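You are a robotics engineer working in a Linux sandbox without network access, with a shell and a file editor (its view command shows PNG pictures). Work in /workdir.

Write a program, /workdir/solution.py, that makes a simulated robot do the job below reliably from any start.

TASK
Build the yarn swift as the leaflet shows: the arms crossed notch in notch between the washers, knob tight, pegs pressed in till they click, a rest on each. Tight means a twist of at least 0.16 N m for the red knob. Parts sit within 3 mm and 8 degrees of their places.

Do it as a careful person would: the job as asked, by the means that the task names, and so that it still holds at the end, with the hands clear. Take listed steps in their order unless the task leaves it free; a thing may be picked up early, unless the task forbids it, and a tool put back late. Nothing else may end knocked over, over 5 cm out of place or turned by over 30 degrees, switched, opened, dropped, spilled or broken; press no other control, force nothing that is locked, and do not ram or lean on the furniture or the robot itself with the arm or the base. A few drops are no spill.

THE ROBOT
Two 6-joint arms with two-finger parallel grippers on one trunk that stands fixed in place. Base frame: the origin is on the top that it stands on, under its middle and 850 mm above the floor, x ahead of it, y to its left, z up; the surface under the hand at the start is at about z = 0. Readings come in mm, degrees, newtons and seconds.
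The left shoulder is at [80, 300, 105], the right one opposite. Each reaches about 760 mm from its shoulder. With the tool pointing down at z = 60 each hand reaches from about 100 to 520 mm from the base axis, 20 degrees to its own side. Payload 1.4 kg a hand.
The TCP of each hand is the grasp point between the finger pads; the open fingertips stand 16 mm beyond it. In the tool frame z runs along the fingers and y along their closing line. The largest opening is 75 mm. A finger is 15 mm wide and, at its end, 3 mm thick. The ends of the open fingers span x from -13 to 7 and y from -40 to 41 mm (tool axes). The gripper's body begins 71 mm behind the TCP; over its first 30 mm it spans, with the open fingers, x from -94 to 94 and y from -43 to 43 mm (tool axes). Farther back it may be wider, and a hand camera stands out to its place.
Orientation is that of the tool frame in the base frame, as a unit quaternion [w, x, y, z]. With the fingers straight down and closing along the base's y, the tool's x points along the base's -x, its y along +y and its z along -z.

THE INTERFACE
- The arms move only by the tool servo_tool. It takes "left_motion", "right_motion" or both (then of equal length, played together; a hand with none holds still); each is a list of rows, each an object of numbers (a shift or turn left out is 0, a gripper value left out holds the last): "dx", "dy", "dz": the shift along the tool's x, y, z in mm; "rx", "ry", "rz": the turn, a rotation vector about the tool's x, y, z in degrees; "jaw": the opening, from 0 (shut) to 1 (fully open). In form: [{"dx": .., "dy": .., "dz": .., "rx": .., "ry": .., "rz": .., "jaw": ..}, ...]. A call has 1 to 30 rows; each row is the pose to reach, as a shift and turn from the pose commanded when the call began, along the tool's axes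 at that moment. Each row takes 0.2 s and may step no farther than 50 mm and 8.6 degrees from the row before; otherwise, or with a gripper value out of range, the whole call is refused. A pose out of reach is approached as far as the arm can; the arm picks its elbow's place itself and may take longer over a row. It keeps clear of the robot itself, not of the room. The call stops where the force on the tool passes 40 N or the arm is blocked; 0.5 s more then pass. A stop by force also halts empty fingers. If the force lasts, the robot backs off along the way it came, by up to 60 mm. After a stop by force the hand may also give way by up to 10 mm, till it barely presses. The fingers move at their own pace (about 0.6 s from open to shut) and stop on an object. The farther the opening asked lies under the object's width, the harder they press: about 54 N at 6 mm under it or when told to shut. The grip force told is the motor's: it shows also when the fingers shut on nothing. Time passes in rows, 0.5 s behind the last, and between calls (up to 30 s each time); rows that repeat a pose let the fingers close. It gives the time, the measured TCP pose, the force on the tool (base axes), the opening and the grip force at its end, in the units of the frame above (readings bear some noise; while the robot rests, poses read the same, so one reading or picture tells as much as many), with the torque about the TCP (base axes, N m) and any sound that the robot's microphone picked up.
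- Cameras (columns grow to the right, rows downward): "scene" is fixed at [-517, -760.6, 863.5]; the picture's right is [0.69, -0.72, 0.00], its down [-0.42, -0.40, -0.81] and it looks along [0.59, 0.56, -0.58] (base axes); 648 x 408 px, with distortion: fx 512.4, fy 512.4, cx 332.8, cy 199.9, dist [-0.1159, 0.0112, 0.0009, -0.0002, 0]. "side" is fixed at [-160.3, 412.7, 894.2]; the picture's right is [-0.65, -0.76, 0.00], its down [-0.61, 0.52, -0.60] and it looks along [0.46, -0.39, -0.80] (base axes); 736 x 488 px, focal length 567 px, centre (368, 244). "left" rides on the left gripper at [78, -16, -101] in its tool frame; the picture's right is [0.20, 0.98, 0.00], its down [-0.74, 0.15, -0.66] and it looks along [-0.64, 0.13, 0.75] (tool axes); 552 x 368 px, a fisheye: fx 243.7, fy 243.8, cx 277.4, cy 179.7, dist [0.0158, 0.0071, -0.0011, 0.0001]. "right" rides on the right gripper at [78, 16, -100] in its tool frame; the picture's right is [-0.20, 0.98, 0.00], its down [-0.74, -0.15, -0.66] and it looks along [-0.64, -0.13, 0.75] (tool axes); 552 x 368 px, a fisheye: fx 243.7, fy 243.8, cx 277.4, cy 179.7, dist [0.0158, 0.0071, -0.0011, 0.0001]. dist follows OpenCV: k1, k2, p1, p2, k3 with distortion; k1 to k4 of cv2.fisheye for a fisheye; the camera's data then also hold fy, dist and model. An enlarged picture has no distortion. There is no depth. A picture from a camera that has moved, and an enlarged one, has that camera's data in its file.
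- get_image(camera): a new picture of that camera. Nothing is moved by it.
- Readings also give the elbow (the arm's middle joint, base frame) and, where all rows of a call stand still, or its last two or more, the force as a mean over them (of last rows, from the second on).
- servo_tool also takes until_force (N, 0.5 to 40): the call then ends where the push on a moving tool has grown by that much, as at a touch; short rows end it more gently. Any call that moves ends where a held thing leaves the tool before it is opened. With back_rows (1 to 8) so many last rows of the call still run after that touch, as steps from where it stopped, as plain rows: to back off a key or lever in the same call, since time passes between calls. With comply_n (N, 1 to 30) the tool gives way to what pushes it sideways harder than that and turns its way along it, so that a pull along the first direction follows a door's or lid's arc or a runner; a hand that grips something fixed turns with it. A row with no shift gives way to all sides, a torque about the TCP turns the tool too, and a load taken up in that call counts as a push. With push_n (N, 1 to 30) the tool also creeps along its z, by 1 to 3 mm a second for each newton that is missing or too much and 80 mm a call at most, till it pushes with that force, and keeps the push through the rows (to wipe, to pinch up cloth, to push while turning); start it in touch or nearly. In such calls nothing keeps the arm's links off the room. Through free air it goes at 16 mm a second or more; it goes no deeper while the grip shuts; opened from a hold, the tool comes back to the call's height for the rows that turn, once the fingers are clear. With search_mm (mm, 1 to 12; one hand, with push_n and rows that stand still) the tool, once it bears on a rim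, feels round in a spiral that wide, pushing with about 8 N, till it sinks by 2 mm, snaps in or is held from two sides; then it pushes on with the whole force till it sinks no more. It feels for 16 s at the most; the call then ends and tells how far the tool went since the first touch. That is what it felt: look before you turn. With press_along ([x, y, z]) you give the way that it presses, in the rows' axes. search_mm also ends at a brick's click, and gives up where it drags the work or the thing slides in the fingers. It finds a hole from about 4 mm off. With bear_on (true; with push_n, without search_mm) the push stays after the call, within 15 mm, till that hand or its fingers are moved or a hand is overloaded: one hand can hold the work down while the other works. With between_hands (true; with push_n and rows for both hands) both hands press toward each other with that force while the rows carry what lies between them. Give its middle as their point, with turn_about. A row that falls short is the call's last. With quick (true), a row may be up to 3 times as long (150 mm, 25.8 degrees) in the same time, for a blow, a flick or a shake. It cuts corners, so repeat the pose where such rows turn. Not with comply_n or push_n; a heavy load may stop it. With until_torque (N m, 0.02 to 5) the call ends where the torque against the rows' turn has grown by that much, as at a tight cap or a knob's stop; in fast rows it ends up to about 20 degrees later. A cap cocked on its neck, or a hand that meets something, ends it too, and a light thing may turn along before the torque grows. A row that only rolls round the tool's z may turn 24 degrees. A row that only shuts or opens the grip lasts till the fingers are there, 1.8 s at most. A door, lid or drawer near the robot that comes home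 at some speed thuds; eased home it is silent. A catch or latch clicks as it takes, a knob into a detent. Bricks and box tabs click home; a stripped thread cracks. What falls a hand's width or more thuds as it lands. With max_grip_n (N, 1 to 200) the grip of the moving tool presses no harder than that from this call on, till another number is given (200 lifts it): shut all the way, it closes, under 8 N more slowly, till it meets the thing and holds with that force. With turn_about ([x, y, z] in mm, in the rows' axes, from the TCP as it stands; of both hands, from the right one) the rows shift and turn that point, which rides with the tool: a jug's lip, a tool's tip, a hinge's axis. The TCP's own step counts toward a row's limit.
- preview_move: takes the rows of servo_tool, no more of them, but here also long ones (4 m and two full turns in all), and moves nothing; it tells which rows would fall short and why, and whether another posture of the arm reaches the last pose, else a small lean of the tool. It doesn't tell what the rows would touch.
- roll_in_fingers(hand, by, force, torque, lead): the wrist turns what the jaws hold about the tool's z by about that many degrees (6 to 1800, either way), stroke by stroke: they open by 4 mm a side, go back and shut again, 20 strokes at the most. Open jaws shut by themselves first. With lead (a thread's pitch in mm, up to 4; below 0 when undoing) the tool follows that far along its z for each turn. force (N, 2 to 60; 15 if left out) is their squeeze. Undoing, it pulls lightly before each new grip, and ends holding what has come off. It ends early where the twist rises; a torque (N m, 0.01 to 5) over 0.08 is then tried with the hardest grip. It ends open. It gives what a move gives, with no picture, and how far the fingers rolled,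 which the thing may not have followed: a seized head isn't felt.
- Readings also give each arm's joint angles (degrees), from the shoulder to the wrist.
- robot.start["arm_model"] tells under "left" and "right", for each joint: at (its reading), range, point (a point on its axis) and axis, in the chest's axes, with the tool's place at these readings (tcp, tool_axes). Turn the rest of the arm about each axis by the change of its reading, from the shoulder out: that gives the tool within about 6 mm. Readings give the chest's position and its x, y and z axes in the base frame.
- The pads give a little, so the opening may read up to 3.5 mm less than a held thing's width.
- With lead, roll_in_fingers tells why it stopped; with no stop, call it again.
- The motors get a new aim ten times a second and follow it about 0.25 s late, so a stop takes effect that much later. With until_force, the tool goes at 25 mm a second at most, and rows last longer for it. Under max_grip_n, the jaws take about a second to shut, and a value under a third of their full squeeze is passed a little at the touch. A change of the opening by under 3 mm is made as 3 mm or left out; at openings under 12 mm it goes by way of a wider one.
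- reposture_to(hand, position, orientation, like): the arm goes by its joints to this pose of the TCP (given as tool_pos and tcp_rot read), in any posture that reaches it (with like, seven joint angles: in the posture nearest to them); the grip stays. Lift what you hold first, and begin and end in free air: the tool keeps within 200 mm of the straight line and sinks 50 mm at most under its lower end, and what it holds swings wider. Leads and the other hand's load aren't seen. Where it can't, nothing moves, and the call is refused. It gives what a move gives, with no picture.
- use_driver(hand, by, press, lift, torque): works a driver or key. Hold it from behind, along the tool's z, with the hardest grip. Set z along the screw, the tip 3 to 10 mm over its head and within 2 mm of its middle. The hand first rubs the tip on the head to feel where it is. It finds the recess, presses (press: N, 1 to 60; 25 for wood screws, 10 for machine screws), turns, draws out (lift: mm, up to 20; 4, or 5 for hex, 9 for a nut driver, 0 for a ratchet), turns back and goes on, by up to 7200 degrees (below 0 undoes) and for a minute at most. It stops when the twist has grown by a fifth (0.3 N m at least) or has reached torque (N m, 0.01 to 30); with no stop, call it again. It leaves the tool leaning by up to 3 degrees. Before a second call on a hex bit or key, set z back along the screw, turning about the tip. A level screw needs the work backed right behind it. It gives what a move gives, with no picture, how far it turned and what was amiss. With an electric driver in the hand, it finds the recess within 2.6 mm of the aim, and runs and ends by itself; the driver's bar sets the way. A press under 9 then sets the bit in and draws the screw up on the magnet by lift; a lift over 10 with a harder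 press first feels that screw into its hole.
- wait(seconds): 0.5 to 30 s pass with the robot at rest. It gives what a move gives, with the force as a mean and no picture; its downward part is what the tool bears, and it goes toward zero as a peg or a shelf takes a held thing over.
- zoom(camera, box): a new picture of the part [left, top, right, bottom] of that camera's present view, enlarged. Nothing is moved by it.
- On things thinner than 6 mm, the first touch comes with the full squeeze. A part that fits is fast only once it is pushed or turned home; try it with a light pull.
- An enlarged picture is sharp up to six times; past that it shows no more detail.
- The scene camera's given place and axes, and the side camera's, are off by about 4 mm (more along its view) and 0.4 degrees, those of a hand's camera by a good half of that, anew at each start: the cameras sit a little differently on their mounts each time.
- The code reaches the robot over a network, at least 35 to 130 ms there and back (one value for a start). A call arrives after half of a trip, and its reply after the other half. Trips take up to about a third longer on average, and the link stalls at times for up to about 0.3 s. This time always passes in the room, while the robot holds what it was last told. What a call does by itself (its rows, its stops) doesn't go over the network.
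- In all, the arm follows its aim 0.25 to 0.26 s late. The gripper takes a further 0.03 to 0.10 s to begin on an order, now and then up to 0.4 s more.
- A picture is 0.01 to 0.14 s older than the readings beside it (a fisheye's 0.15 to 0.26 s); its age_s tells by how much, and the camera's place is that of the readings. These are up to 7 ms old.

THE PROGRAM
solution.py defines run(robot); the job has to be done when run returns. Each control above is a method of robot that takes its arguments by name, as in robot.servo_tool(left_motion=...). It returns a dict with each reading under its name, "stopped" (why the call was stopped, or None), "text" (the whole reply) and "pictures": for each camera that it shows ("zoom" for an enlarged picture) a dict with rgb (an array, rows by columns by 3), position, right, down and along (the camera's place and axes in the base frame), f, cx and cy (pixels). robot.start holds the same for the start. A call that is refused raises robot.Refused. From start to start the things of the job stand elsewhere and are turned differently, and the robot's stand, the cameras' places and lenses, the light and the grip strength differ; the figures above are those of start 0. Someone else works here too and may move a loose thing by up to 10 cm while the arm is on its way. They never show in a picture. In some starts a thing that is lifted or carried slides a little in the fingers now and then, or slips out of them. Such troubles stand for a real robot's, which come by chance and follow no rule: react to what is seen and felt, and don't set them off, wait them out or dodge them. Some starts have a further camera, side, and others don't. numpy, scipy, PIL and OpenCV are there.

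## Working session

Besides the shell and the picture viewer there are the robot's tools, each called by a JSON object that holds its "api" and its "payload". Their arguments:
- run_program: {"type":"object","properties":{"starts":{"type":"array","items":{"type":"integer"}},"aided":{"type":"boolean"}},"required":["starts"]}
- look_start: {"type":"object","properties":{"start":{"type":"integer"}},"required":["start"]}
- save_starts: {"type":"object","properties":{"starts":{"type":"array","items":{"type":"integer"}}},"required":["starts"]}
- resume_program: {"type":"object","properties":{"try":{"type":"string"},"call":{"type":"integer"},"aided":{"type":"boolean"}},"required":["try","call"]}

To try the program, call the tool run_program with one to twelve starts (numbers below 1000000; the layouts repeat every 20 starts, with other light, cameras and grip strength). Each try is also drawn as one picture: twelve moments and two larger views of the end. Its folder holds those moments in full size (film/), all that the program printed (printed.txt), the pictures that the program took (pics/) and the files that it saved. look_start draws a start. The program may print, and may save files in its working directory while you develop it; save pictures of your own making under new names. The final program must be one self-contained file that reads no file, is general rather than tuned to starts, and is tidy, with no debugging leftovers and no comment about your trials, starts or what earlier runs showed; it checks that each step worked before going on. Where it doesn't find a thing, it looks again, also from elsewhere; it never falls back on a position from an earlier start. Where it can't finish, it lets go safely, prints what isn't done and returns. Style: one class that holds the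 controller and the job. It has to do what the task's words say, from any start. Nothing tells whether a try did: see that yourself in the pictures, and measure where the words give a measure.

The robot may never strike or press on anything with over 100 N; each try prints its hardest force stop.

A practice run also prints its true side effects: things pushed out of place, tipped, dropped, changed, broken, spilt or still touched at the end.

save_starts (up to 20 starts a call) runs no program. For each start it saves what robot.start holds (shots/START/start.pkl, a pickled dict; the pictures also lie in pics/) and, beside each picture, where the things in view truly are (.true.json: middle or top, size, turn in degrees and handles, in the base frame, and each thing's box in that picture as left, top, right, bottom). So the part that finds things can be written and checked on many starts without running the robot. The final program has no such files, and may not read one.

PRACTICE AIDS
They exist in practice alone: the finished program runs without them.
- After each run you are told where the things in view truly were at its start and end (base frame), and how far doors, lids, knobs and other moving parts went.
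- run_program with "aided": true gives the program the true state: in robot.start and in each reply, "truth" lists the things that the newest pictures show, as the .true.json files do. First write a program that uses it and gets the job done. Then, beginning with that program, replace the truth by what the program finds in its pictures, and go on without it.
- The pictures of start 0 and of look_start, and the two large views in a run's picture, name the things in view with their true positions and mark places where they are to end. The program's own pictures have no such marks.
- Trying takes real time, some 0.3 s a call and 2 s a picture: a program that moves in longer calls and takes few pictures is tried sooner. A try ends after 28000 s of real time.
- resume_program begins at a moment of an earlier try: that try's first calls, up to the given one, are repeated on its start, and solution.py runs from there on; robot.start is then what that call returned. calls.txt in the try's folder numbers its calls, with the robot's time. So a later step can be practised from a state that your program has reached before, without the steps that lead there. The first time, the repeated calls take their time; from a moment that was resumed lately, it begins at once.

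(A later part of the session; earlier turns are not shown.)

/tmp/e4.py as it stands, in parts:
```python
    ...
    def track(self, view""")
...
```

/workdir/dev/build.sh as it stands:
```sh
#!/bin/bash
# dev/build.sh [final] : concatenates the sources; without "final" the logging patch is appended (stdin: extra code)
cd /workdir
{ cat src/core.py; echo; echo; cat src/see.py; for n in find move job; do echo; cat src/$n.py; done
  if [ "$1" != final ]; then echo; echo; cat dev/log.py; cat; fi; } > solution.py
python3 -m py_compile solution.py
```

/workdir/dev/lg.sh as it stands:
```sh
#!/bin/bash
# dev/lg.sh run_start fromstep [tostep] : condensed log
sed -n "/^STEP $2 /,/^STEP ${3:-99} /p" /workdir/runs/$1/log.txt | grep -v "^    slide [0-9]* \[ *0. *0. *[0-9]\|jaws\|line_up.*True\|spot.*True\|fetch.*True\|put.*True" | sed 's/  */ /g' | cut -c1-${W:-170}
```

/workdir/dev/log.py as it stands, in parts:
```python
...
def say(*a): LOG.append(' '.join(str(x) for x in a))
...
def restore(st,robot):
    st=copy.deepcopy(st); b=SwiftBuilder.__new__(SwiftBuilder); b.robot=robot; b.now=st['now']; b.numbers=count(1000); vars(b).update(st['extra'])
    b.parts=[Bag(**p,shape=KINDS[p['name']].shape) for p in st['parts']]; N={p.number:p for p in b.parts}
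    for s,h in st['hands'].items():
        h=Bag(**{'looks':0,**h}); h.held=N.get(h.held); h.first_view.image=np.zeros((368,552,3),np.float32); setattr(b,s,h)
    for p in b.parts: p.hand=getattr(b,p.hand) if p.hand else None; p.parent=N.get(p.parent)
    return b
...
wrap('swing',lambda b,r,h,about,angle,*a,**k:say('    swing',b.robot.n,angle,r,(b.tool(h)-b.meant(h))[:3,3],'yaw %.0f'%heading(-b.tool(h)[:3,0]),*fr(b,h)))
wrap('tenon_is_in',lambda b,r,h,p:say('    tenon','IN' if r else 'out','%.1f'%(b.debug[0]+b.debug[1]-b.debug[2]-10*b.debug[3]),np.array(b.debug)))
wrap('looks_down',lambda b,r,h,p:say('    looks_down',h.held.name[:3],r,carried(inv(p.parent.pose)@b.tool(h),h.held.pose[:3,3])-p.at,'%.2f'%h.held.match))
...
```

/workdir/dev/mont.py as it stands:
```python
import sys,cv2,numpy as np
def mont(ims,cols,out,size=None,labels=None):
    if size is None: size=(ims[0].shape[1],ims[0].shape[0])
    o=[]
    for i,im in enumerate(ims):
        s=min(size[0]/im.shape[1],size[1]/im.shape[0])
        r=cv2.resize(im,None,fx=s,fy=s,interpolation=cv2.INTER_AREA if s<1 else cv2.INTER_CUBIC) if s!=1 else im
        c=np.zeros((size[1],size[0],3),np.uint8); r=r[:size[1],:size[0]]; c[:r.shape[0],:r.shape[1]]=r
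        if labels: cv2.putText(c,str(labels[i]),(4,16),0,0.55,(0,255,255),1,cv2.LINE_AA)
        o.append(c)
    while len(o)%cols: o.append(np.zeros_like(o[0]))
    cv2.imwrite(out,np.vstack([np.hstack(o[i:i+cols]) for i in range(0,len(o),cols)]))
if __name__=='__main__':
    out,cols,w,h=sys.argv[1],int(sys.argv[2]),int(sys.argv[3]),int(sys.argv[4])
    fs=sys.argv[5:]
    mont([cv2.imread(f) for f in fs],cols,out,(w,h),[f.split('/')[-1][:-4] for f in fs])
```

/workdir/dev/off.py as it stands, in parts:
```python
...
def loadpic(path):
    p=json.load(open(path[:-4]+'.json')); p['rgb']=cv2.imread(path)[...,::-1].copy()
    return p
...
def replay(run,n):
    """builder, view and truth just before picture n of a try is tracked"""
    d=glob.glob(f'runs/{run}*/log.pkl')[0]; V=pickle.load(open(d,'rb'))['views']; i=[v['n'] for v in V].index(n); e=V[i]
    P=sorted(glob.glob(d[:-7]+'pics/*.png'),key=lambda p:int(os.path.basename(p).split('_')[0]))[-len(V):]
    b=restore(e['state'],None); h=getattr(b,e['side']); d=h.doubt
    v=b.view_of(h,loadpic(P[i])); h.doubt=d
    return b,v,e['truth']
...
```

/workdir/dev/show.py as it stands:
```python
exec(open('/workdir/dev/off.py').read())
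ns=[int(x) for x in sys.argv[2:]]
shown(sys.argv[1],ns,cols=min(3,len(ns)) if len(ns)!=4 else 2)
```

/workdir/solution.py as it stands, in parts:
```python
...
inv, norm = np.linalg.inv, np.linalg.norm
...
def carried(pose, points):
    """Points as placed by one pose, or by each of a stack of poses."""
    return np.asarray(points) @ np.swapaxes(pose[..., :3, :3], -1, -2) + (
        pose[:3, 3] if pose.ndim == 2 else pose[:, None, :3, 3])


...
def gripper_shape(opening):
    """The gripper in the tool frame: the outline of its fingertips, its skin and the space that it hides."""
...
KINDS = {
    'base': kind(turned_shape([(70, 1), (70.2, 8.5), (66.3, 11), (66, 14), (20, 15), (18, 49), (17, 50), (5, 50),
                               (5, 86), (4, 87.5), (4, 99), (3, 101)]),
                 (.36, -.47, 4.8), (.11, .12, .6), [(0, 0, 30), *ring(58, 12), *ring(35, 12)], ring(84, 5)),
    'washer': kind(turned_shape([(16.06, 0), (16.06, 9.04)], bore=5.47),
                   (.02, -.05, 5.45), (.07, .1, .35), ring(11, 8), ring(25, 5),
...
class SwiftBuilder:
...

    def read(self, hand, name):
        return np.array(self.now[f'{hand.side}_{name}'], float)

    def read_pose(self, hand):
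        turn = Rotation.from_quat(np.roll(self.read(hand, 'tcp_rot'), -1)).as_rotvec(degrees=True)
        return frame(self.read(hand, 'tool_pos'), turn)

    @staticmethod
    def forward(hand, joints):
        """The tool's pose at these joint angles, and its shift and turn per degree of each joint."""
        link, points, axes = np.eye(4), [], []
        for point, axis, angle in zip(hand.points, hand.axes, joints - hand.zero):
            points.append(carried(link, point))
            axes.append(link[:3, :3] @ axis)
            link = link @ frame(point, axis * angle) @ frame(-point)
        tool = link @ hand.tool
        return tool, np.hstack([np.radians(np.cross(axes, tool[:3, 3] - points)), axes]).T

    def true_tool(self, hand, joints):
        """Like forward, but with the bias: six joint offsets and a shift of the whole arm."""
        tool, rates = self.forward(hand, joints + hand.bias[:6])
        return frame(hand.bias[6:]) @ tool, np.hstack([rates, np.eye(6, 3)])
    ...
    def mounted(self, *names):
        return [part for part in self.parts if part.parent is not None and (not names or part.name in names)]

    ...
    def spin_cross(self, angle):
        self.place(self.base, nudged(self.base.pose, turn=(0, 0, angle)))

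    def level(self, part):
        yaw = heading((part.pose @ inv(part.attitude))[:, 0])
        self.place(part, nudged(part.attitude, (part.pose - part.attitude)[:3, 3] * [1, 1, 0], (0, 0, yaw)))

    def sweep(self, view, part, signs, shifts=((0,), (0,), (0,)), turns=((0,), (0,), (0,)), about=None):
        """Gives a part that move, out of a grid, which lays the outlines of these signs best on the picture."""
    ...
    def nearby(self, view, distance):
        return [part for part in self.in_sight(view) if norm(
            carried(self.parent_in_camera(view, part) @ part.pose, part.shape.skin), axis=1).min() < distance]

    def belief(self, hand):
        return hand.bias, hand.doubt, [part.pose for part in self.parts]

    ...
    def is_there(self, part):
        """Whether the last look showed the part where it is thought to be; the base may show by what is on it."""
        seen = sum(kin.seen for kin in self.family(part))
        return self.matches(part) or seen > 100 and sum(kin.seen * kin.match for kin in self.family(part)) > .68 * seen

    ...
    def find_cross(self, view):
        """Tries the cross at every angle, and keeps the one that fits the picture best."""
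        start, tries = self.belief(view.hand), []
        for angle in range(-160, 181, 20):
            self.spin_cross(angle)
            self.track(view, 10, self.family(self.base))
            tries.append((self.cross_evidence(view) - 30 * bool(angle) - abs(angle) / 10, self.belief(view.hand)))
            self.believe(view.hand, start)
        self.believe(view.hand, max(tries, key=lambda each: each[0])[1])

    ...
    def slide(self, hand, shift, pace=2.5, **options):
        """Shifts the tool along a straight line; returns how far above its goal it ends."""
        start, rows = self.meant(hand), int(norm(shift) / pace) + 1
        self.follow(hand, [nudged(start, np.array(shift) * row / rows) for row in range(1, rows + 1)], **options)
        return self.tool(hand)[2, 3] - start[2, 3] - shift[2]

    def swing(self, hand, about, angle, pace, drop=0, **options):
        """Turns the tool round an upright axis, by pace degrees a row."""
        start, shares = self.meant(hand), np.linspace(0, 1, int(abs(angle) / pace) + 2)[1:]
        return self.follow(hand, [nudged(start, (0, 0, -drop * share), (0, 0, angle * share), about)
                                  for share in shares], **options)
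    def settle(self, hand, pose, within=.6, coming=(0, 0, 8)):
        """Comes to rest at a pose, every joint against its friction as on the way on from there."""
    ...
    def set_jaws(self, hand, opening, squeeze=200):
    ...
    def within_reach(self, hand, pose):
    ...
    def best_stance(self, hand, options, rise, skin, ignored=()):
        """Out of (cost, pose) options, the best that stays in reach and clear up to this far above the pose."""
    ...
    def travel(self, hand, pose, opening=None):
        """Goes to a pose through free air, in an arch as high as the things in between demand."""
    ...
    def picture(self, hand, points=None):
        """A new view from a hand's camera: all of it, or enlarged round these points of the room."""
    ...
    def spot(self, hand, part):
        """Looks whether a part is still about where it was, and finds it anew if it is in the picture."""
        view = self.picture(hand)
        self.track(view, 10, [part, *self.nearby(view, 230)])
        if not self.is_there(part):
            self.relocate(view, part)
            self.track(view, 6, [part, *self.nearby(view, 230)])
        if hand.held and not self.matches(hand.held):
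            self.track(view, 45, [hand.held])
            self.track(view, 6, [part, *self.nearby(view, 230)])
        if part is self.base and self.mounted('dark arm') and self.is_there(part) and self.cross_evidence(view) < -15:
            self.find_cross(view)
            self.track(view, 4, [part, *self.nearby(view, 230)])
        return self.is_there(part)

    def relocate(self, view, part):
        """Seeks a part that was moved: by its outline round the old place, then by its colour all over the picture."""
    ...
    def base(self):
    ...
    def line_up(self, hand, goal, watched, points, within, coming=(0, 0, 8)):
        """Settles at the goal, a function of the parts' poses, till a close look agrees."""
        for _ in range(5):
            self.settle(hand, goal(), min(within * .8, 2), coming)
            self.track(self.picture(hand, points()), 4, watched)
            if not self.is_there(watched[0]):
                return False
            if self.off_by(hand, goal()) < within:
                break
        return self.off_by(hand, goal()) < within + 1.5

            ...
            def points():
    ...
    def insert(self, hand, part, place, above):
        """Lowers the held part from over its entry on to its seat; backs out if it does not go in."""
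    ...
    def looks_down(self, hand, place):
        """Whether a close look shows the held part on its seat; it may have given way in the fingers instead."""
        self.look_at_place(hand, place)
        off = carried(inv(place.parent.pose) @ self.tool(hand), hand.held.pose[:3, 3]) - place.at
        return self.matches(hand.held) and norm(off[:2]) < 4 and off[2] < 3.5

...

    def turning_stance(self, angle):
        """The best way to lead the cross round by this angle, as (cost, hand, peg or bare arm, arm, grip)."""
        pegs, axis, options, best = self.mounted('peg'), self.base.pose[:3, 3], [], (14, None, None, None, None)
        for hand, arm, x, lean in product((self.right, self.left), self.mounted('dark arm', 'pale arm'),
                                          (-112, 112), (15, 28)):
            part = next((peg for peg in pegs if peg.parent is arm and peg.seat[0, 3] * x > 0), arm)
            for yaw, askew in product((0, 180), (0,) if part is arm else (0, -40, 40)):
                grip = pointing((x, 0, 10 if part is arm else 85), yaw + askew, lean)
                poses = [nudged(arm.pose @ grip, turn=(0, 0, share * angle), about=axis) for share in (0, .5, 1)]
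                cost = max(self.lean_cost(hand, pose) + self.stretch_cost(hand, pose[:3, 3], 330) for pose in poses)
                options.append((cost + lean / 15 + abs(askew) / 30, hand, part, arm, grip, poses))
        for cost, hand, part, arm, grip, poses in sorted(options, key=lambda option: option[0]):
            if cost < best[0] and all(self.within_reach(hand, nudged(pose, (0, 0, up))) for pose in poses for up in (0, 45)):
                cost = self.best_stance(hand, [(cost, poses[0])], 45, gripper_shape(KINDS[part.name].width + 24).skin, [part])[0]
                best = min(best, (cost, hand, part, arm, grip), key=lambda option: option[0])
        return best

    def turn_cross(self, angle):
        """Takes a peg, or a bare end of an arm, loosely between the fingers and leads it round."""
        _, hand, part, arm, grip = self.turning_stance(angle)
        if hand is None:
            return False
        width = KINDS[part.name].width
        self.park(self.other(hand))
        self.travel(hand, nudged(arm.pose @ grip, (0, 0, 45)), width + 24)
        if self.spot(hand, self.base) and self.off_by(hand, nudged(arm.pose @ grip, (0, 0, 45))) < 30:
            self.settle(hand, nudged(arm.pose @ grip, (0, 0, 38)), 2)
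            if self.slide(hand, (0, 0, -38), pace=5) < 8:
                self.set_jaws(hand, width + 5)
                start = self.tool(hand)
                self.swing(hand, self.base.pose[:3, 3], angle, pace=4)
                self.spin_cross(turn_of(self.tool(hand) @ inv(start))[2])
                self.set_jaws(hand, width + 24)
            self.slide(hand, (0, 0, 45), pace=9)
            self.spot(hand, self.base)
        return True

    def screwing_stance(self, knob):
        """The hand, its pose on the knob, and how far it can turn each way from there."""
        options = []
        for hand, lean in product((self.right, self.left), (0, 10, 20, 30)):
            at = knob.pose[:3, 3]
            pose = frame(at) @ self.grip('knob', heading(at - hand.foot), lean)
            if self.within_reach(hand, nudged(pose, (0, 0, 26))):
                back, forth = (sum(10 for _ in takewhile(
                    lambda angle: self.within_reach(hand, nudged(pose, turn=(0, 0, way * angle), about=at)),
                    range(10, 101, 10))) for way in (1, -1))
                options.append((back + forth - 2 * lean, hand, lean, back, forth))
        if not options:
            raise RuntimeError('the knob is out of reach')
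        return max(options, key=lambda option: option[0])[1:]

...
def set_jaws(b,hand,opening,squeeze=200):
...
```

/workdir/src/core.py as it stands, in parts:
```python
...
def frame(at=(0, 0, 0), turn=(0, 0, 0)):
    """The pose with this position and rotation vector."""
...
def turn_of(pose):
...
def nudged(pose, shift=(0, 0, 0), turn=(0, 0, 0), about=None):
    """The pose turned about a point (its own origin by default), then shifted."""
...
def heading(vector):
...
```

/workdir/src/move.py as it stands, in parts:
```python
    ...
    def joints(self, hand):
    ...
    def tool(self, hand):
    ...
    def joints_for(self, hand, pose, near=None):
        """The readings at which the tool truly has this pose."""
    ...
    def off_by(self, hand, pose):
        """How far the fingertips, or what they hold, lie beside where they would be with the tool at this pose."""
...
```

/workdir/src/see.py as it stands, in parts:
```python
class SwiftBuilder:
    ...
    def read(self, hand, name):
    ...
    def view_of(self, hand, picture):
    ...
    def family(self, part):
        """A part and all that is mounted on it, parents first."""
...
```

```bash
cd /workdir && ls runs/033_start71 | head; cat dev/off.py; python3 - <<'E'
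import pickle,numpy as np
np.set_printoptions(precision=1,suppress=True,linewidth=200)
from types import SimpleNamespace
d=pickle.load(open('runs/033_start71/log.pkl','rb'))
for v in d['views']:
    if 405<v['n']<432:
        h=v['state']['hands'][v['side']]; now=v['state']['now']
        print(v['n'],v['side'],'joints',np.array(now[v['side']+'_joint angles']),'goal',h['goal'],'trim',h['trim'],'bias',h['bias'])
print(h['limits'])
E
```

```text
calls.txt
film
film.png
log.pkl
log.txt
pics
printed.txt
solution.py
# offline harness
import sys,pickle,os,json
os.chdir('/workdir'); sys.path.insert(0,'dev')
from mont import mont
exec(open('src/core.py').read()); exec(''.join(open(f'src/{n}.py').read()+'\n' for n in ('see','find','move','job') if os.path.exists(f'src/{n}.py')))
SHAPES={k:v.shape for k,v in KINDS.items()}
np.set_printoptions(precision=2,suppress=True,linewidth=170)
NAMES={'swift base':'base','nylon washer':'washer','dark swift arm':'dark arm','pale swift arm':'pale arm','red knob':'knob','swift peg':'peg','yarn rest':'rest'}
def builder(st):
    return SwiftBuilder(Bag(start=pickle.load(open(f'shots/{st}/start.pkl','rb'))))
def true_parts(T,play=(.4,.4,.3,.2,.2,.4)):
    return [Bag(name=NAMES[o['name']],shape=SHAPES[NAMES[o['name']]],pose=frame([*o['centre'][:2],o['foot_top_z'][0]],(0,0,o['yaw'])),hand=None,play=play) for o in T if o['name'] in NAMES]
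def overlay(b,view,parts,sc=2,others=()):
    im=cv2.resize(np.clip(view.image[...,::-1],0,255).astype(np.uint8),None,fx=sc,fy=sc,interpolation=cv2.INTER_CUBIC)
    for p in parts:
        e=b.outline(view,p,[*parts,*others])
        if not len(e): continue
        u,n=b.traced(view,b.parent_in_camera(view,p)@p.pose,e); m,c=b.nearest_edges(view,u,n,2)
        for (x,y),mm,cc in zip((u+.5)*sc-.5,m,c): cv2.circle(im,(int(round(x)),int(round(y))),1 if sc>1.5 else 0,(0,255,0) if abs(mm)<1 and cc>.2 else (0,0,255),-1)
    return im
def loadpic(path):
    p=json.load(open(path[:-4]+'.json')); p['rgb']=cv2.imread(path)[...,::-1].copy()
    return p
def refine(items,name,prof,fixed={},rounds=6,bore=0,spans=(2,1.5,1,.7,.5,.5),sig=.7):
    """items: (builder,view,part,bias,mount) ; regress profile corners"""
    prof=np.array(prof,float); p0=prof.copy()
    for it in range(rounds):
        sh=turned_shape([tuple(x) for x in prof],bore); A=[[] for _ in prof]
        for b,v,p,bias,mount in items:
            h=v.hand; h.bias=bias; h.mount=mount; h.doubt=np.eye(9)*1e-6; p.shape=sh; b.fit(v,[p],spans=spans if it==0 else spans[-3:])
            e=b.outline(v,p); pl=b.parent_in_camera(v,p)@p.pose; u,n=b.traced(v,pl,e); r=np.hypot(e[:,0],e[:,1])
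            dr=((b.project(v,carried(pl,e[:,:3]+.1*np.c_[e[:,:2]/r[:,None],0*r]))-u)*n).sum(1)*10; dz=((b.project(v,carried(pl,e[:,:3]+[0,0,.1]))-u)*n).sum(1)*10
            s=np.median(np.hypot(dr,dz)); m,c=b.nearest_edges(v,u,n,max(1.5,s*(1.2 if it<3 else .7)))
            for i,(ri,zi) in enumerate(prof):
                k=(np.abs(r-ri)<1e-6)&(np.abs(e[:,2]-zi)<1e-6); A[i].append(np.c_[dr[k]/s,dz[k]/s,m[k]/s,c[k]*min(s,3)**2,c[k]>.2])
        out=[]
        for i in range(len(prof)):
            a=np.vstack(A[i]); x=np.zeros(2)
            if len(a)<5: out.append('-'); continue
            for _ in range(8):
                w=a[:,3]/(1+((a[:,2]-a[:,:2]@x)/.25)**2); x=np.linalg.solve(a[:,:2].T*w@a[:,:2]+np.eye(2)*5/sig**2,a[:,:2].T*w@a[:,2]-(prof[i]-p0[i])*5/sig**2)
            prof[i]+=x; out.append('%d/%.2f/%.2f'%(len(a),a[:,4].mean(),np.median(np.abs(a[:,2]-a[:,:2]@x)[a[:,4]>0]) if a[:,4].any() else -1))
        for (i,j),val in fixed.items(): prof[i,j]=val
        prof[:,1]=np.maximum.accumulate(prof[:,1])
    print(name,[tuple(float(y) for y in np.round(x,2)) for x in prof],out,'match',np.mean([it[2].match for it in items]).round(2))
    return prof
_l=open('dev/log.py').read(); exec(_l[_l.index('def state('):_l.index('def wrap(')]); import copy,glob
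def replay(run,n):
    """builder, view and truth just before picture n of a try is tracked"""
    d=glob.glob(f'runs/{run}*/log.pkl')[0]; V=pickle.load(open(d,'rb'))['views']; i=[v['n'] for v in V].index(n); e=V[i]
    P=sorted(glob.glob(d[:-7]+'pics/*.png'),key=lambda p:int(os.path.basename(p).split('_')[0]))[-len(V):]
    b=restore(e['state'],None); h=getattr(b,e['side']); d=h.doubt
    v=b.view_of(h,loadpic(P[i])); h.doubt=d
    return b,v,e['truth']
def shown(run,ns,out='/tmp/v/m.png',cols=3,reach=None):
    ims=[]
    for n in ns:
        b,v,T=replay(run,n); b.track(v,reach or (4 if v.fisheye is None else 10),b.nearby(v,260)); im=overlay(b,v,[p for p in b.in_sight(v) if p.seen],1,b.in_sight(v))
        c=np.zeros((552,552,3),np.uint8); c[:im.shape[0]]=im; cv2.putText(c,str(n),(5,20),0,.7,(255,255,0),2); ims.append(c)
    while len(ims)%cols: ims.append(ims[0]*0)
    cv2.imwrite(out,np.vstack([np.hstack(ims[i:i+cols]) for i in range(0,len(ims),cols)]))
407 right joints [ 45.6 -10.7   0.   98.   78.6  85.5  -7.6] goal [ 45.8 -10.6  98.1  78.7  86.1  -7.6] trim [-0.2 -0.1 -0.4  0.  -0.  -0.1] bias [ -0.4   0.6  -0.3  -4.1   1.3  -1.1 -27.9   1.7   3.4]
410 left joints [ 41.6  23.    0.   59.3  82.5  77.2 -48.4] goal [ 41.4  23.2  59.5  83.5  77.3 -48.7] trim [ 0.4  0.1 -0.6  0.5 -0.6  0.1] bias [ 0.1  0.9  0.9  2.9  0.6  0.8 13.9  1.7  2.4]
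412 left joints [ 40.9   7.2   0.   79.9  77.9  75.  -86.5] goal [ 40.6   7.2  79.7  78.1  75.  -86.8] trim [ 0.4  0.1 -0.6  0.5 -0.6  0.1] bias [ 0.1  1.3  1.   3.3  1.1  1.2 13.9  1.8  2.6]
426 left joints [64.3 -0.9  0.  90.2 74.8 97.9 25.2] goal [64.3 -1.  90.1 74.8 97.8 25.4] trim [0. 0. 0. 0. 0. 0.] bias [ 0.1  1.  -0.   3.3  1.1  0.9 13.6  2.4  2.2]
429 right joints [-12.3   4.2   0.   91.4  72.8  87.7  -3.6] goal [-11.7   4.4  91.3  73.1  88.1  -2.9] trim [-0.2 -0.1 -0.4  0.  -0.  -0.1] bias [ -0.4   0.5  -0.3  -4.1   1.3  -1.1 -27.9   1.6   3.4]
431 right joints [11.8  4.4  0.  92.5 71.8 86.8 -5.2] goal [12.   4.7 91.9 72.1 87.1 -3.8] trim [-0.2 -0.1 -0.4  0.  -0.  -0.1] bias [ -0.5  -0.   -0.4  -3.6   1.2  -1.3 -27.4   1.8   3.4]
[[-148.  173.]
 [ -88.  118.]
 [   2.  175.]
 [ -88.   88.]
 [   2.  178.]
 [-118.  118.]]
```

```bash
cd /workdir && cat dev/resume.sh; cat > /tmp/t1.py <<'E'
exec(open('dev/off.py').read())
b,v,T=replay('033_start71',412)
h=b.left
b.track(v,10,[b.base,*b.nearby(v,230)])
c,hand,part,arm,grip=b.turning_stance(90)
print(c,hand.side,part.name,(arm.pose@grip)[:3,3])
pose=nudged(arm.pose@grip,(0,0,38))
j=b.joints_for(h,pose,h.goal); print('goal',h.goal,'target',j)
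back=b.joints_for(h,nudged(pose,(0,0,8)),j)-j; print(back)
print('now',b.joints(h), b.tool(h)[:3,3], pose[:3,3], b.off_by(h,pose))
for p in b.family(b.base): print(p.name,p.pose[:3,3],heading(p.pose[:,0]))
E
python3 /tmp/t1.py; ls runs/033_start71/film; cat runs/033_start71/printed.txt | head
```

```text
#!/bin/bash
# dev/resume.sh stop run_start:step ... : builds solution.py for resuming at those steps; prints the call numbers
cd /workdir
python3 - "$@" <<'P' | dev/build.sh
import sys,pickle,zlib,base64
from types import SimpleNamespace
R=[]
for a in sys.argv[2:]:
    run,k=a.split(':'); k=int(k); n,step,st=pickle.load(open(f'runs/{run}/log.pkl','rb'))['saved'][k]
    R.append((k,n,st)); print(run,'call',n,step,file=sys.stderr)
print('RESUME[0]=%r'%base64.b64encode(zlib.compress(pickle.dumps(R))))
print('STOP[0]=%s'%sys.argv[1])
P
4.999200057481215 left peg [347.29  72.02 144.32]
goal [ 40.56   7.21  79.73  78.06  75.04 -86.82] target [ 40.19  16.24  70.96  77.41  78.72 -46.34]
[-0.    0.6  -2.69  2.1   0.   -0.  ]
now [ 40.89   7.28  79.78  77.97  75.01 -86.54] [334.21  79.28 194.3 ] [347.29  72.02 182.32] 15.646496056876941
base [281.02 -17.95  -0.36] 152.49589098206806
dark arm [281.79 -17.79  58.22] -126.5824478858458
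pale arm [281.79 -17.79  58.22] -36.588679757492244
peg [371.61 -84.56  66.45] 178.9867154352294
peg [ 214.94 -107.73   64.11] 103.5593017128051
peg [348.42  72.16  66.39] -113.85245936160231
washer [281.35 -17.81  76.63] 60.795465429453316
washer [281.23 -17.86  49.64] 65.61548932355197
knob [281.39 -17.79  86.23] 105.45464351463467
00_0s.png
01_37s.png
02_89s.png
03_132s.png
04_190s.png
05_304s.png
06_424s.png
07_645s.png
08_758s.png
09_885s.png
10_1100s.png
11_1228s.png
calls 601 steps 14 real 3328
```

```bash
cd /workdir && python3 dev/show.py 033_start60 519 521 526 536 && W=200 dev/lg.sh 033_start60 12 14 | tail -32
```

```text
 slide 551 [ 0. -0. -6.] short 1.0 lat [ 0. -0.2] F [-0.4 0.8 2.5] T [-0.05 0.06 -0.03] w 36.8 25.6
 slide 552 [ 0. -0. -6.] short 0.4 lat [-0.3 -0.2] F [-0.5 0.7 2. ] T [-0.04 0.05 -0.03] w 36.8 25.8
 lower 552 True 
 put_back 554 None 
STEP 13 rest call 554 left 2 t 1091.6
 plan rest 5.5 right [ 258.7 -355.4 8.2] 22
 travel 555 right [ 257.5 -351.7 72.5] yaw -71 lean 22 True err [-0.9 -0. 2.2]
 track 556 F 10 res82/245 res88/264[-8.4,-2.4,0.2]
 settle 557 off 0.2 trim [ 0.1 -0.4 -0.1 -0.1 -0.1 0.2]
 track 558 Z 4 res94/244[-7.6,-1.7,0.3]
 slide 559 [ 0. 0. -21.5] short 0.5 lat [-0.6 -0.1] F [-0.2 0.9 4.1] T [-0.06 0.1 -0.03] w 55.7 0.1
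 travel 563 right [ 228.3 -114.4 198.2] yaw 23 lean 23 True err [-1.3 -0.5 1.2]
 track 564 F 10 ^dar75/176y17.3(16) bas71/360[-7.0,2.5,0.5] *res87/193[-2.9,0.2,-0.1] ^peg53/200
 settle 565 off 0.9 trim [ 0.1 -0.4 -0.1 -0.1 -0.1 0.2]
 track 566 Z 4 ^pal92/226y-71.7(-73) ^dar79/172y17.0(16) ^was56/57 ^kno94/100 bas72/367[-4.3,1.4,0.5] *res94/192[-2.2,-1.1,0.1] ^res92/196 ^res53/76 ^peg75/208[-2.7,-0.6,-0.5] ^peg85/88 ^peg98/73
 settle 568 off 0.5 trim [ 0.1 -0.4 -0.1 -0.1 -0.1 0.2]
 slide 569 [-0.1 0. -6. ] short 0.3 lat [0.2 0.2] F [1.2 4. 2.9] T [-0.08 0. -0.03] w 36.8 26.6
 slide 570 [-0.1 0. -6. ] short 0.5 lat [0.3 0.5] F [1. 3.8 2.8] T [-0.08 0. -0.06] w 36.8 26.4
 slide 571 [-0.1 0. -6. ] short -0.6 lat [-0.4 -0.6] F [1.4 4.6 2.7] T [-0.09 -0.03 -0.06] w 36.8 26.1
 slide 572 [-0.1 0. -6. ] short 0.5 lat [0.1 0. ] F [1.4 4.5 2.1] T [-0.06 0.02 -0.03] w 36.8 26.1
 slide 573 [-0. 0. -4.5] short 0.6 lat [-0. -0.2] F [1.1 4.2 2.6] T [-0.12 -0.01 -0.04] w 36.8 26.0
 lower 573 True 
 slide 574 [ -0.1 0. -12. ] short 0.5 lat [-0.9 -0. ] F [2.2 3.6 2.9] T [-0.07 0.03 -0.03] w 36.8 26.2
 slide 575 [ -0.1 0. -12. ] short 0.5 lat [-0.4 -0.4] F [1.4 4.5 2.4] T [-0.05 0. -0.01] w 36.8 25.6
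 slide 576 [ -0.1 0. -12. ] short 0.1 lat [-0.7 -0.2] F [0.7 5.1 2.6] T [-0.09 0.02 -0.05] w 36.8 25.9
 slide 577 [ -0.1 0. -12. ] short -0.6 lat [-1.2 0.1] F [1.2 3.8 1.8] T [-0.07 0. -0.01] w 36.8 25.4
 slide 578 [-0.1 0. -9.9] short -0.5 lat [-1.3 -0.1] F [1.7 1. 1.6] T [-0.08 0.01 0.05] w 36.8 25.9
 lower 578 True 
 insert 578 True 
 track 581 F 10 ^dar87/139y17.3(16) bas67/338[-6.7,0.8,0.4] ^res89/195 ^peg81/169
 confirm 581 True 
STEP 14 rest call 581 left 1 t 1142.0
```

View /tmp/v/m.png

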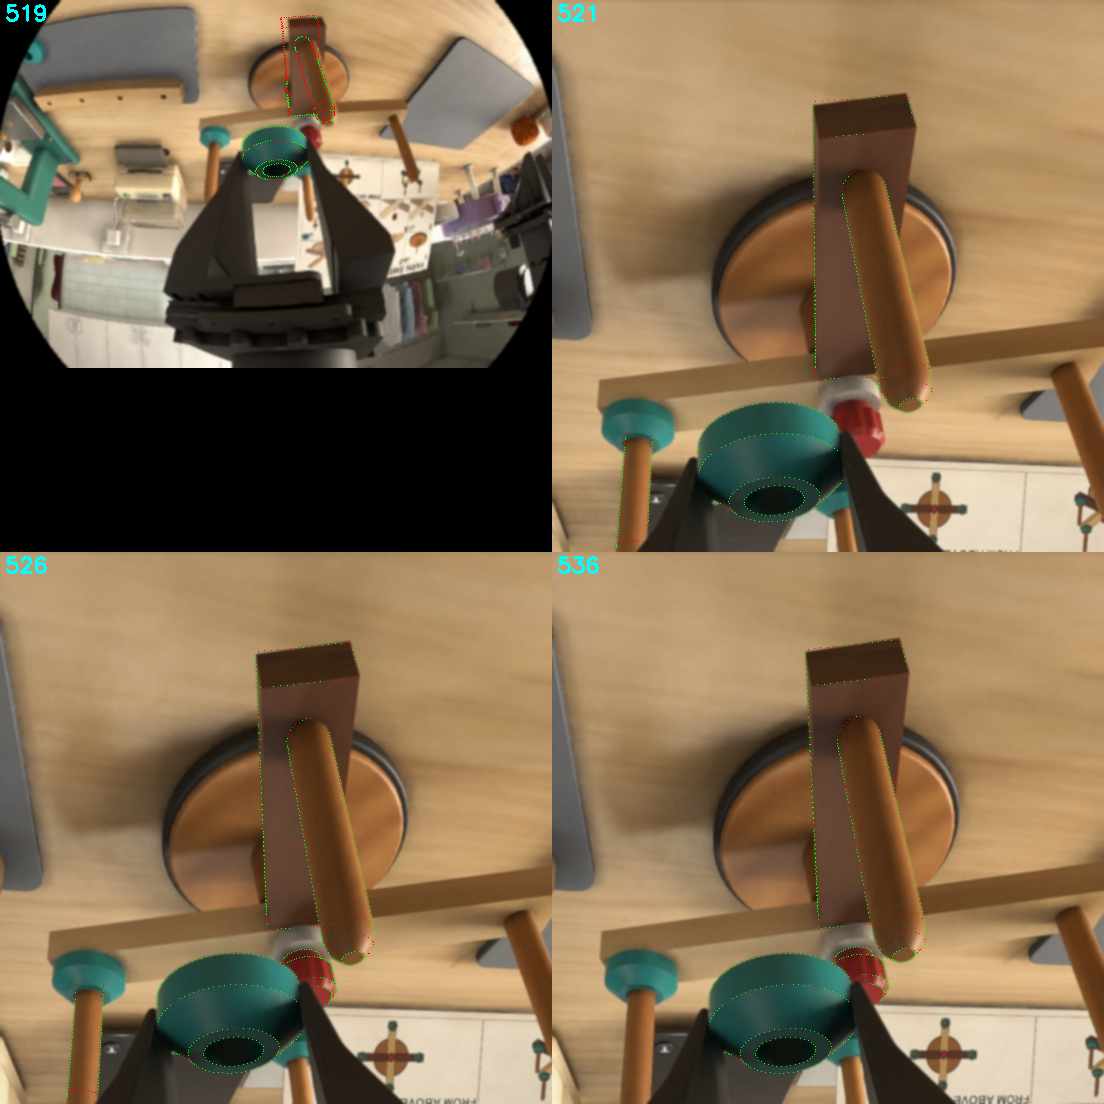

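```bash
cd /workdir && nproc && cat > dev/ev_cross.py <<'E'
exec(open('dev/off.py').read())
import multiprocessing as mp
cv2.setNumThreads(1)
orig=SwiftBuilder.track_cross
def reseat(self):
    for part in self.family(self.base)[1:]: part.pose=part.parent.pose@part.seat
def B(self,view,parts,reach):
    if parts: reseat(self)
    orig(self,view,parts,reach)
def C(self,view,parts,reach):
    arms, dips = [part for part in parts if 'arm' in part.name], np.arange(-4.5, 4.6, .5)
    if arms:
        reseat(self)
        self.sweep(view, self.base, arms, turns=((0,), (0,), np.arange(-reach - 2, reach + 2.1, .5)))
        self.sweep(view, self.mounted('dark arm')[0], arms, turns=(dips, dips, (-1.5,-1, -.5, 0, .5, 1,1.5)))
    for peg in parts:
        if peg.name == 'peg':
            self.sweep(view, peg, [peg], turns=(dips, dips, (0,)))
def one(job):
    run,ns=job; out=[]
    d=glob.glob(f'runs/{run}/log.pkl')[0]; V=pickle.load(open(d,'rb'))['views']
    P=sorted(glob.glob(d[:-7]+'pics/*.png'),key=lambda p:int(os.path.basename(p).split('_')[0]))[-len(V):]
    for i,e in enumerate(V):
        if sum(p['parent'] is not None for p in e['state']['parts'])<5 or i%ns: continue
        pic=loadpic(P[i]); res=[]
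        for f in (orig,B):
            SwiftBuilder.track_cross=f
            b=restore(e['state'],None); h=getattr(b,e['side']); dd=h.doubt; v=b.view_of(h,pic); h.doubt=dd
            if not any('arm' in p.name for p in b.nearby(v,230)): break
            if v.fisheye is None: b.track(v,4,[p for p in [h.held,*b.family(b.base)] if p])
            else: b.track(v,10,[b.base,*b.nearby(v,230)])
            F=[p for p in b.mounted('dark arm','pale arm','peg') if p.seen>60]
            res+=[sum(p.seen*p.match for p in F)/max(1,sum(p.seen for p in F)),min([p.match for p in F]+[1])]
        if len(res)==4: out.append((run,e['n'],v.fisheye is None,*res))
    return out
if __name__=='__main__':
    runs=[os.path.basename(d) for d in glob.glob('runs/033_start*')]
    R=sum(mp.Pool(4).map(one,[(r,int(sys.argv[1])) for r in runs]),[])
    pickle.dump(R,open('/tmp/ev.pkl','wb'))
    for z in (False,True):
        A=np.array([r[3:] for r in R if r[2]==z]); print('zoom' if z else 'fish',len(A),A.mean(0),'min<.5',(A[:,1]<.5).sum(),(A[:,3]<.5).sum(),'better',(A[:,2]>A[:,0]+.08).sum(),'worse',(A[:,2]<A[:,0]-.08).sum())
    for r in R:
        if abs(r[5]-r[3])>.12: print(r[:3],np.array(r[3:]))
E
OMP_NUM_THREADS=1 OPENBLAS_NUM_THREADS=1 timeout 560 python3 dev/ev_cross.py 1
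```

```text
2
fish 352 [0.82 0.77 0.82 0.77] min<.5 20 24 better 6 worse 6
zoom 216 [0.94 0.9  0.95 0.93] min<.5 9 0 better 9 worse 1
('033_start63', 438, False) [0.78 0.75 0.65 0.45]
('033_start60', 521, True) [0.63 0.22 0.86 0.79]
('033_start60', 526, True) [0.65 0.25 0.86 0.78]
('033_start60', 528, True) [0.49 0.19 0.87 0.83]
('033_start60', 532, True) [0.64 0.21 0.87 0.83]
('033_start60', 534, False) [0.72 0.65 0.59 0.43]
('033_start60', 536, True) [0.63 0.19 0.85 0.76]
('033_start60', 540, True) [0.64 0.18 0.85 0.8 ]
('033_start60', 542, True) [0.43 0.18 0.87 0.82]
('033_start60', 546, True) [0.68 0.35 0.84 0.76]
('033_start71', 518, False) [0.51 0.47 0.8  0.79]
('033_start69', 294, True) [0.95 0.95 0.78 0.78]
('033_start73', 296, False) [0.92 0.92 0.48 0.3 ]
```

```bash
cd /workdir && cat > /tmp/t1.py <<'E'
exec(open('dev/off.py').read())
for n in (407,410,412):
    b,v,T=replay('033_start71',n)
    print(n,[(p.name,turn_of(p.pose@frame(turn=(0,0,-heading(p.pose[:,0]))))) for p in b.family(b.base)[:3]])
    if n==410:
        c,hand,part,arm,grip=b.turning_stance(90); print(c,hand.side,part.name,(arm.pose@grip)[:3,3], b.joints_for(hand,nudged(arm.pose@grip,(0,0,45))))
    if n==412:
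        c,hand,part,arm,grip=b.turning_stance(90); print(c,hand.side,part.name,(arm.pose@grip)[:3,3], b.joints_for(hand,nudged(arm.pose@grip,(0,0,45))),heading(-(arm.pose@grip)[:,0]))
        h=b.left
        b.track(v,10,[b.base,*b.nearby(v,230)])
        print([(p.name,turn_of(p.pose@frame(turn=(0,0,-heading(p.pose[:,0]))))) for p in b.family(b.base)[:3]])
        pose=nudged(arm.pose@grip,(0,0,38)); j=b.joints_for(h,pose,h.goal); print(pose[:3,3],j,b.off_by(h,pose))
        back=b.joints_for(h,nudged(pose,(0,0,8)),j)-j; print(back)
E
python3 /tmp/t1.py
```

```text
407 [('base', array([ 0.08,  0.11, -0.  ])), ('dark arm', array([ 2.74, -1.86,  0.01])), ('pale arm', array([ 1.99, -2.23,  0.01]))]
410 [('base', array([-0.09,  0.16,  0.  ])), ('dark arm', array([-0.1 ,  1.03, -0.  ])), ('pale arm', array([-0.1 ,  1.03,  0.  ]))]
6.911083209920888 left peg [353.04  50.6  142.19] [ 41.39  23.15  59.48  83.45  77.35 -48.73]
412 [('base', array([0.01, 0.42, 0.  ])), ('dark arm', array([-4.51, -7.03, -0.04])), ('pale arm', array([-4.52, -7.02,  0.04]))]
5.438069670366845 left peg [333.54  82.28 143.56] [ 40.56   7.21  79.73  78.06  75.04 -86.82] -128.56140270220413
[('base', array([-0.11,  0.25,  0.  ])), ('dark arm', array([ 0.08, -0.84, -0.  ])), ('pale arm', array([ 0.08, -0.84,  0.  ]))]
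[347.29  72.02 182.32] [ 40.17  19.53  66.18  88.38  74.54 -87.12] 13.962449256448014
[-0.    0.7  -2.88  2.19  0.   -0.  ]
```

```bash
cd /workdir && cat dev/ed.py && python3 - <<'E'
import sys; sys.path.insert(0,'dev')
def sub(path,a,b):
    s=open(path).read(); assert s.count(a)==1,(s.count(a),a); open(path,'w').write(s.replace(a,b))
J,F='src/job.py','src/find.py'
sub(F,'''    def level(self, part):''','''    def reseat(self):
        """Forgets how the mounted parts seemed to dip and lean."""
        for part in self.family(self.base)[1:]:
            part.pose = part.parent.pose @ part.seat

    def level(self, part):''')
sub(F,'''        start, tries = self.belief(view.hand), []
''','''        self.reseat()
        start, tries = self.belief(view.hand), []
''')
sub(J,'''            self.track(self.picture(hand, points()), 4, watched)
            if not self.is_there(watched[0]):
                return False
''','''            view = self.picture(hand, points())
            self.track(view, 4, watched)
            if not self.is_there(watched[0]):
                self.reseat()
                self.track(view, 4, watched)
            if not self.is_there(watched[0]):
                return False
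''')
sub(J,'''            self.relocate(view, part)
''','''            self.relocate(view, part)
            self.reseat()
''')
sub(J,'norm(off[:2]) < 4 and off[2] < 3.5','norm(off[:2]) < 6 and off[2] < 4')
s=open(J).read(); import re
s=re.sub(r'        self\.debug = .*\n','',s); open(J,'w').write(s)
sub(J,'''    def turning_stance(self, angle):''','''    @staticmethod
    def on_arm(arm, grip, up=0):
        """The tool's pose above a grip on a mounted arm; it does not tilt with the arm's dip."""
        at = carried(arm.pose, grip[:3, 3]) + (0, 0, up)
        return frame(at, (0, 0, heading(arm.pose[:, 0]))) @ frame(turn=turn_of(grip))

    def turning_stance(self, angle):''')
sub(J,'poses = [nudged(arm.pose @ grip, turn=(0, 0, share * angle), about=axis) for share in (0, .5, 1)]',
      'poses = [nudged(self.on_arm(arm, grip), turn=(0, 0, share * angle), about=axis) for share in (0, .5, 1)]')
a=open(J).read(); i=a.index('        self.travel(hand, nudged(arm.pose @ grip, (0, 0, 45)), width + 24)'); j=a.index('    def screwing_stance')
a=a[:i]+'''        self.travel(hand, self.on_arm(arm, grip, 45), width + 24)
        if self.spot(hand, self.base) and self.off_by(hand, self.on_arm(arm, grip, 45)) < 30:
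            self.settle(hand, self.on_arm(arm, grip, 38), 2)
            if self.off_by(hand, self.on_arm(arm, grip, 38)) > 5:
                return False
            if self.slide(hand, (0, 0, -38), pace=5) < 8:
                self.set_jaws(hand, width + 5)
                start = self.tool(hand)
                self.swing(hand, self.base.pose[:3, 3], angle, pace=4)
                self.spin_cross(turn_of(self.tool(hand) @ inv(start))[2])
                self.set_jaws(hand, width + 24)
            self.slide(hand, (0, 0, 45), pace=9)
            self.spot(hand, self.base)
        return True

'''+a[j:]
open(J,'w').write(a)
sub('dev/log.py',"""say('    tenon','IN' if r else 'out','%.1f'%(b.debug[0]+b.debug[1]-b.debug[2]-10*b.debug[3]),np.array(b.debug)))""","""say('    tenon','IN' if r else 'out','.'))""")
E
dev/build.sh final; awk 'length>125{print FILENAME": "FNR": "length}' src/*.py; python3 -m pyflakes solution.py 2>&1 | head; python3 -m pycodestyle --max-line-length=125 solution.py 2>&1 | head; wc solution.py
```

```text
def sub(f,a,b):
    f=f'/workdir/src/{f}.py' if '/' not in f else f; s=open(f).read(); assert s.count(a)>=1,(f,a); open(f,'w').write(s.replace(a,b))
def between(f,a,b,new):
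    f=f'/workdir/src/{f}.py' if '/' not in f else f; s=open(f).read(); i=s.index(a); j=s.index(b,i) if b else len(s); open(f,'w').write(s[:i]+new+s[j:])
src/job.py: 506: 129
python3.13: No module named pyflakes
python3.13: No module named pycodestyle
 1408  8709 74875 solution.py
```

```bash
cd /workdir && sed -n 500,509p src/job.py && python3 - <<'E'
import sys; sys.path.insert(0,'dev')
from ed import *
sub('job','''            if cost < best[0] and all(self.within_reach(hand, nudged(pose, (0, 0, up))) for pose in poses for up in (0, 45)):
                cost = self.best_stance(hand, [(cost, poses[0])], 45, gripper_shape(KINDS[part.name].width + 24).skin, [part])[0]
''','''            needed = (nudged(pose, (0, 0, up)) for pose in poses for up in (0, 45))
            if cost < best[0] and all(self.within_reach(hand, pose) for pose in needed):
                skin = gripper_shape(KINDS[part.name].width + 24).skin
                cost = self.best_stance(hand, [(cost, poses[0])], 45, skin, [part])[0]
''')
E
dev/build.sh final; awk 'length>122{print FILENAME": "FNR": "length}' src/*.py; mkdir -p dev/bak034 && cp src/*.py dev/bak034/; timeout 500 python3 dev/feas.py "[(290,0)]" | tail -5; grep -n "debug\|print" solution.py
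```

```text
                grip = pointing((x, 0, 10 if part is arm else 85), yaw + askew, lean)
                poses = [nudged(self.on_arm(arm, grip), turn=(0, 0, share * angle), about=axis) for share in (0, .5, 1)]
                cost = max(self.lean_cost(hand, pose) + self.stretch_cost(hand, pose[:3, 3], 330) for pose in poses)
                options.append((cost + lean / 15 + abs(askew) / 30, hand, part, arm, grip, poses))
        for cost, hand, part, arm, grip, poses in sorted(options, key=lambda option: option[0]):
            if cost < best[0] and all(self.within_reach(hand, nudged(pose, (0, 0, up))) for pose in poses for up in (0, 45)):
                cost = self.best_stance(hand, [(cost, poses[0])], 45, gripper_shape(KINDS[part.name].width + 24).skin, [part])[0]
                best = min(best, (cost, hand, part, arm, grip), key=lambda option: option[0])
        return best

src/find.py: 131: 124
src/job.py: 269: 125
src/job.py: 312: 123
290 0 wal25:0 dal25:0 pal25:1 wal25:0 knl25:0 Tr10/200 R-30 per15:0 L-90 per15:0 L-90 per15:0 L-90 per15:0 rer22:3 L90 rer22:3 L90 rer22:3 L90 rer22:3
1401:            print(f'Stopped: {trouble}. Not done: {", ".join(self.remaining())}.')
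```

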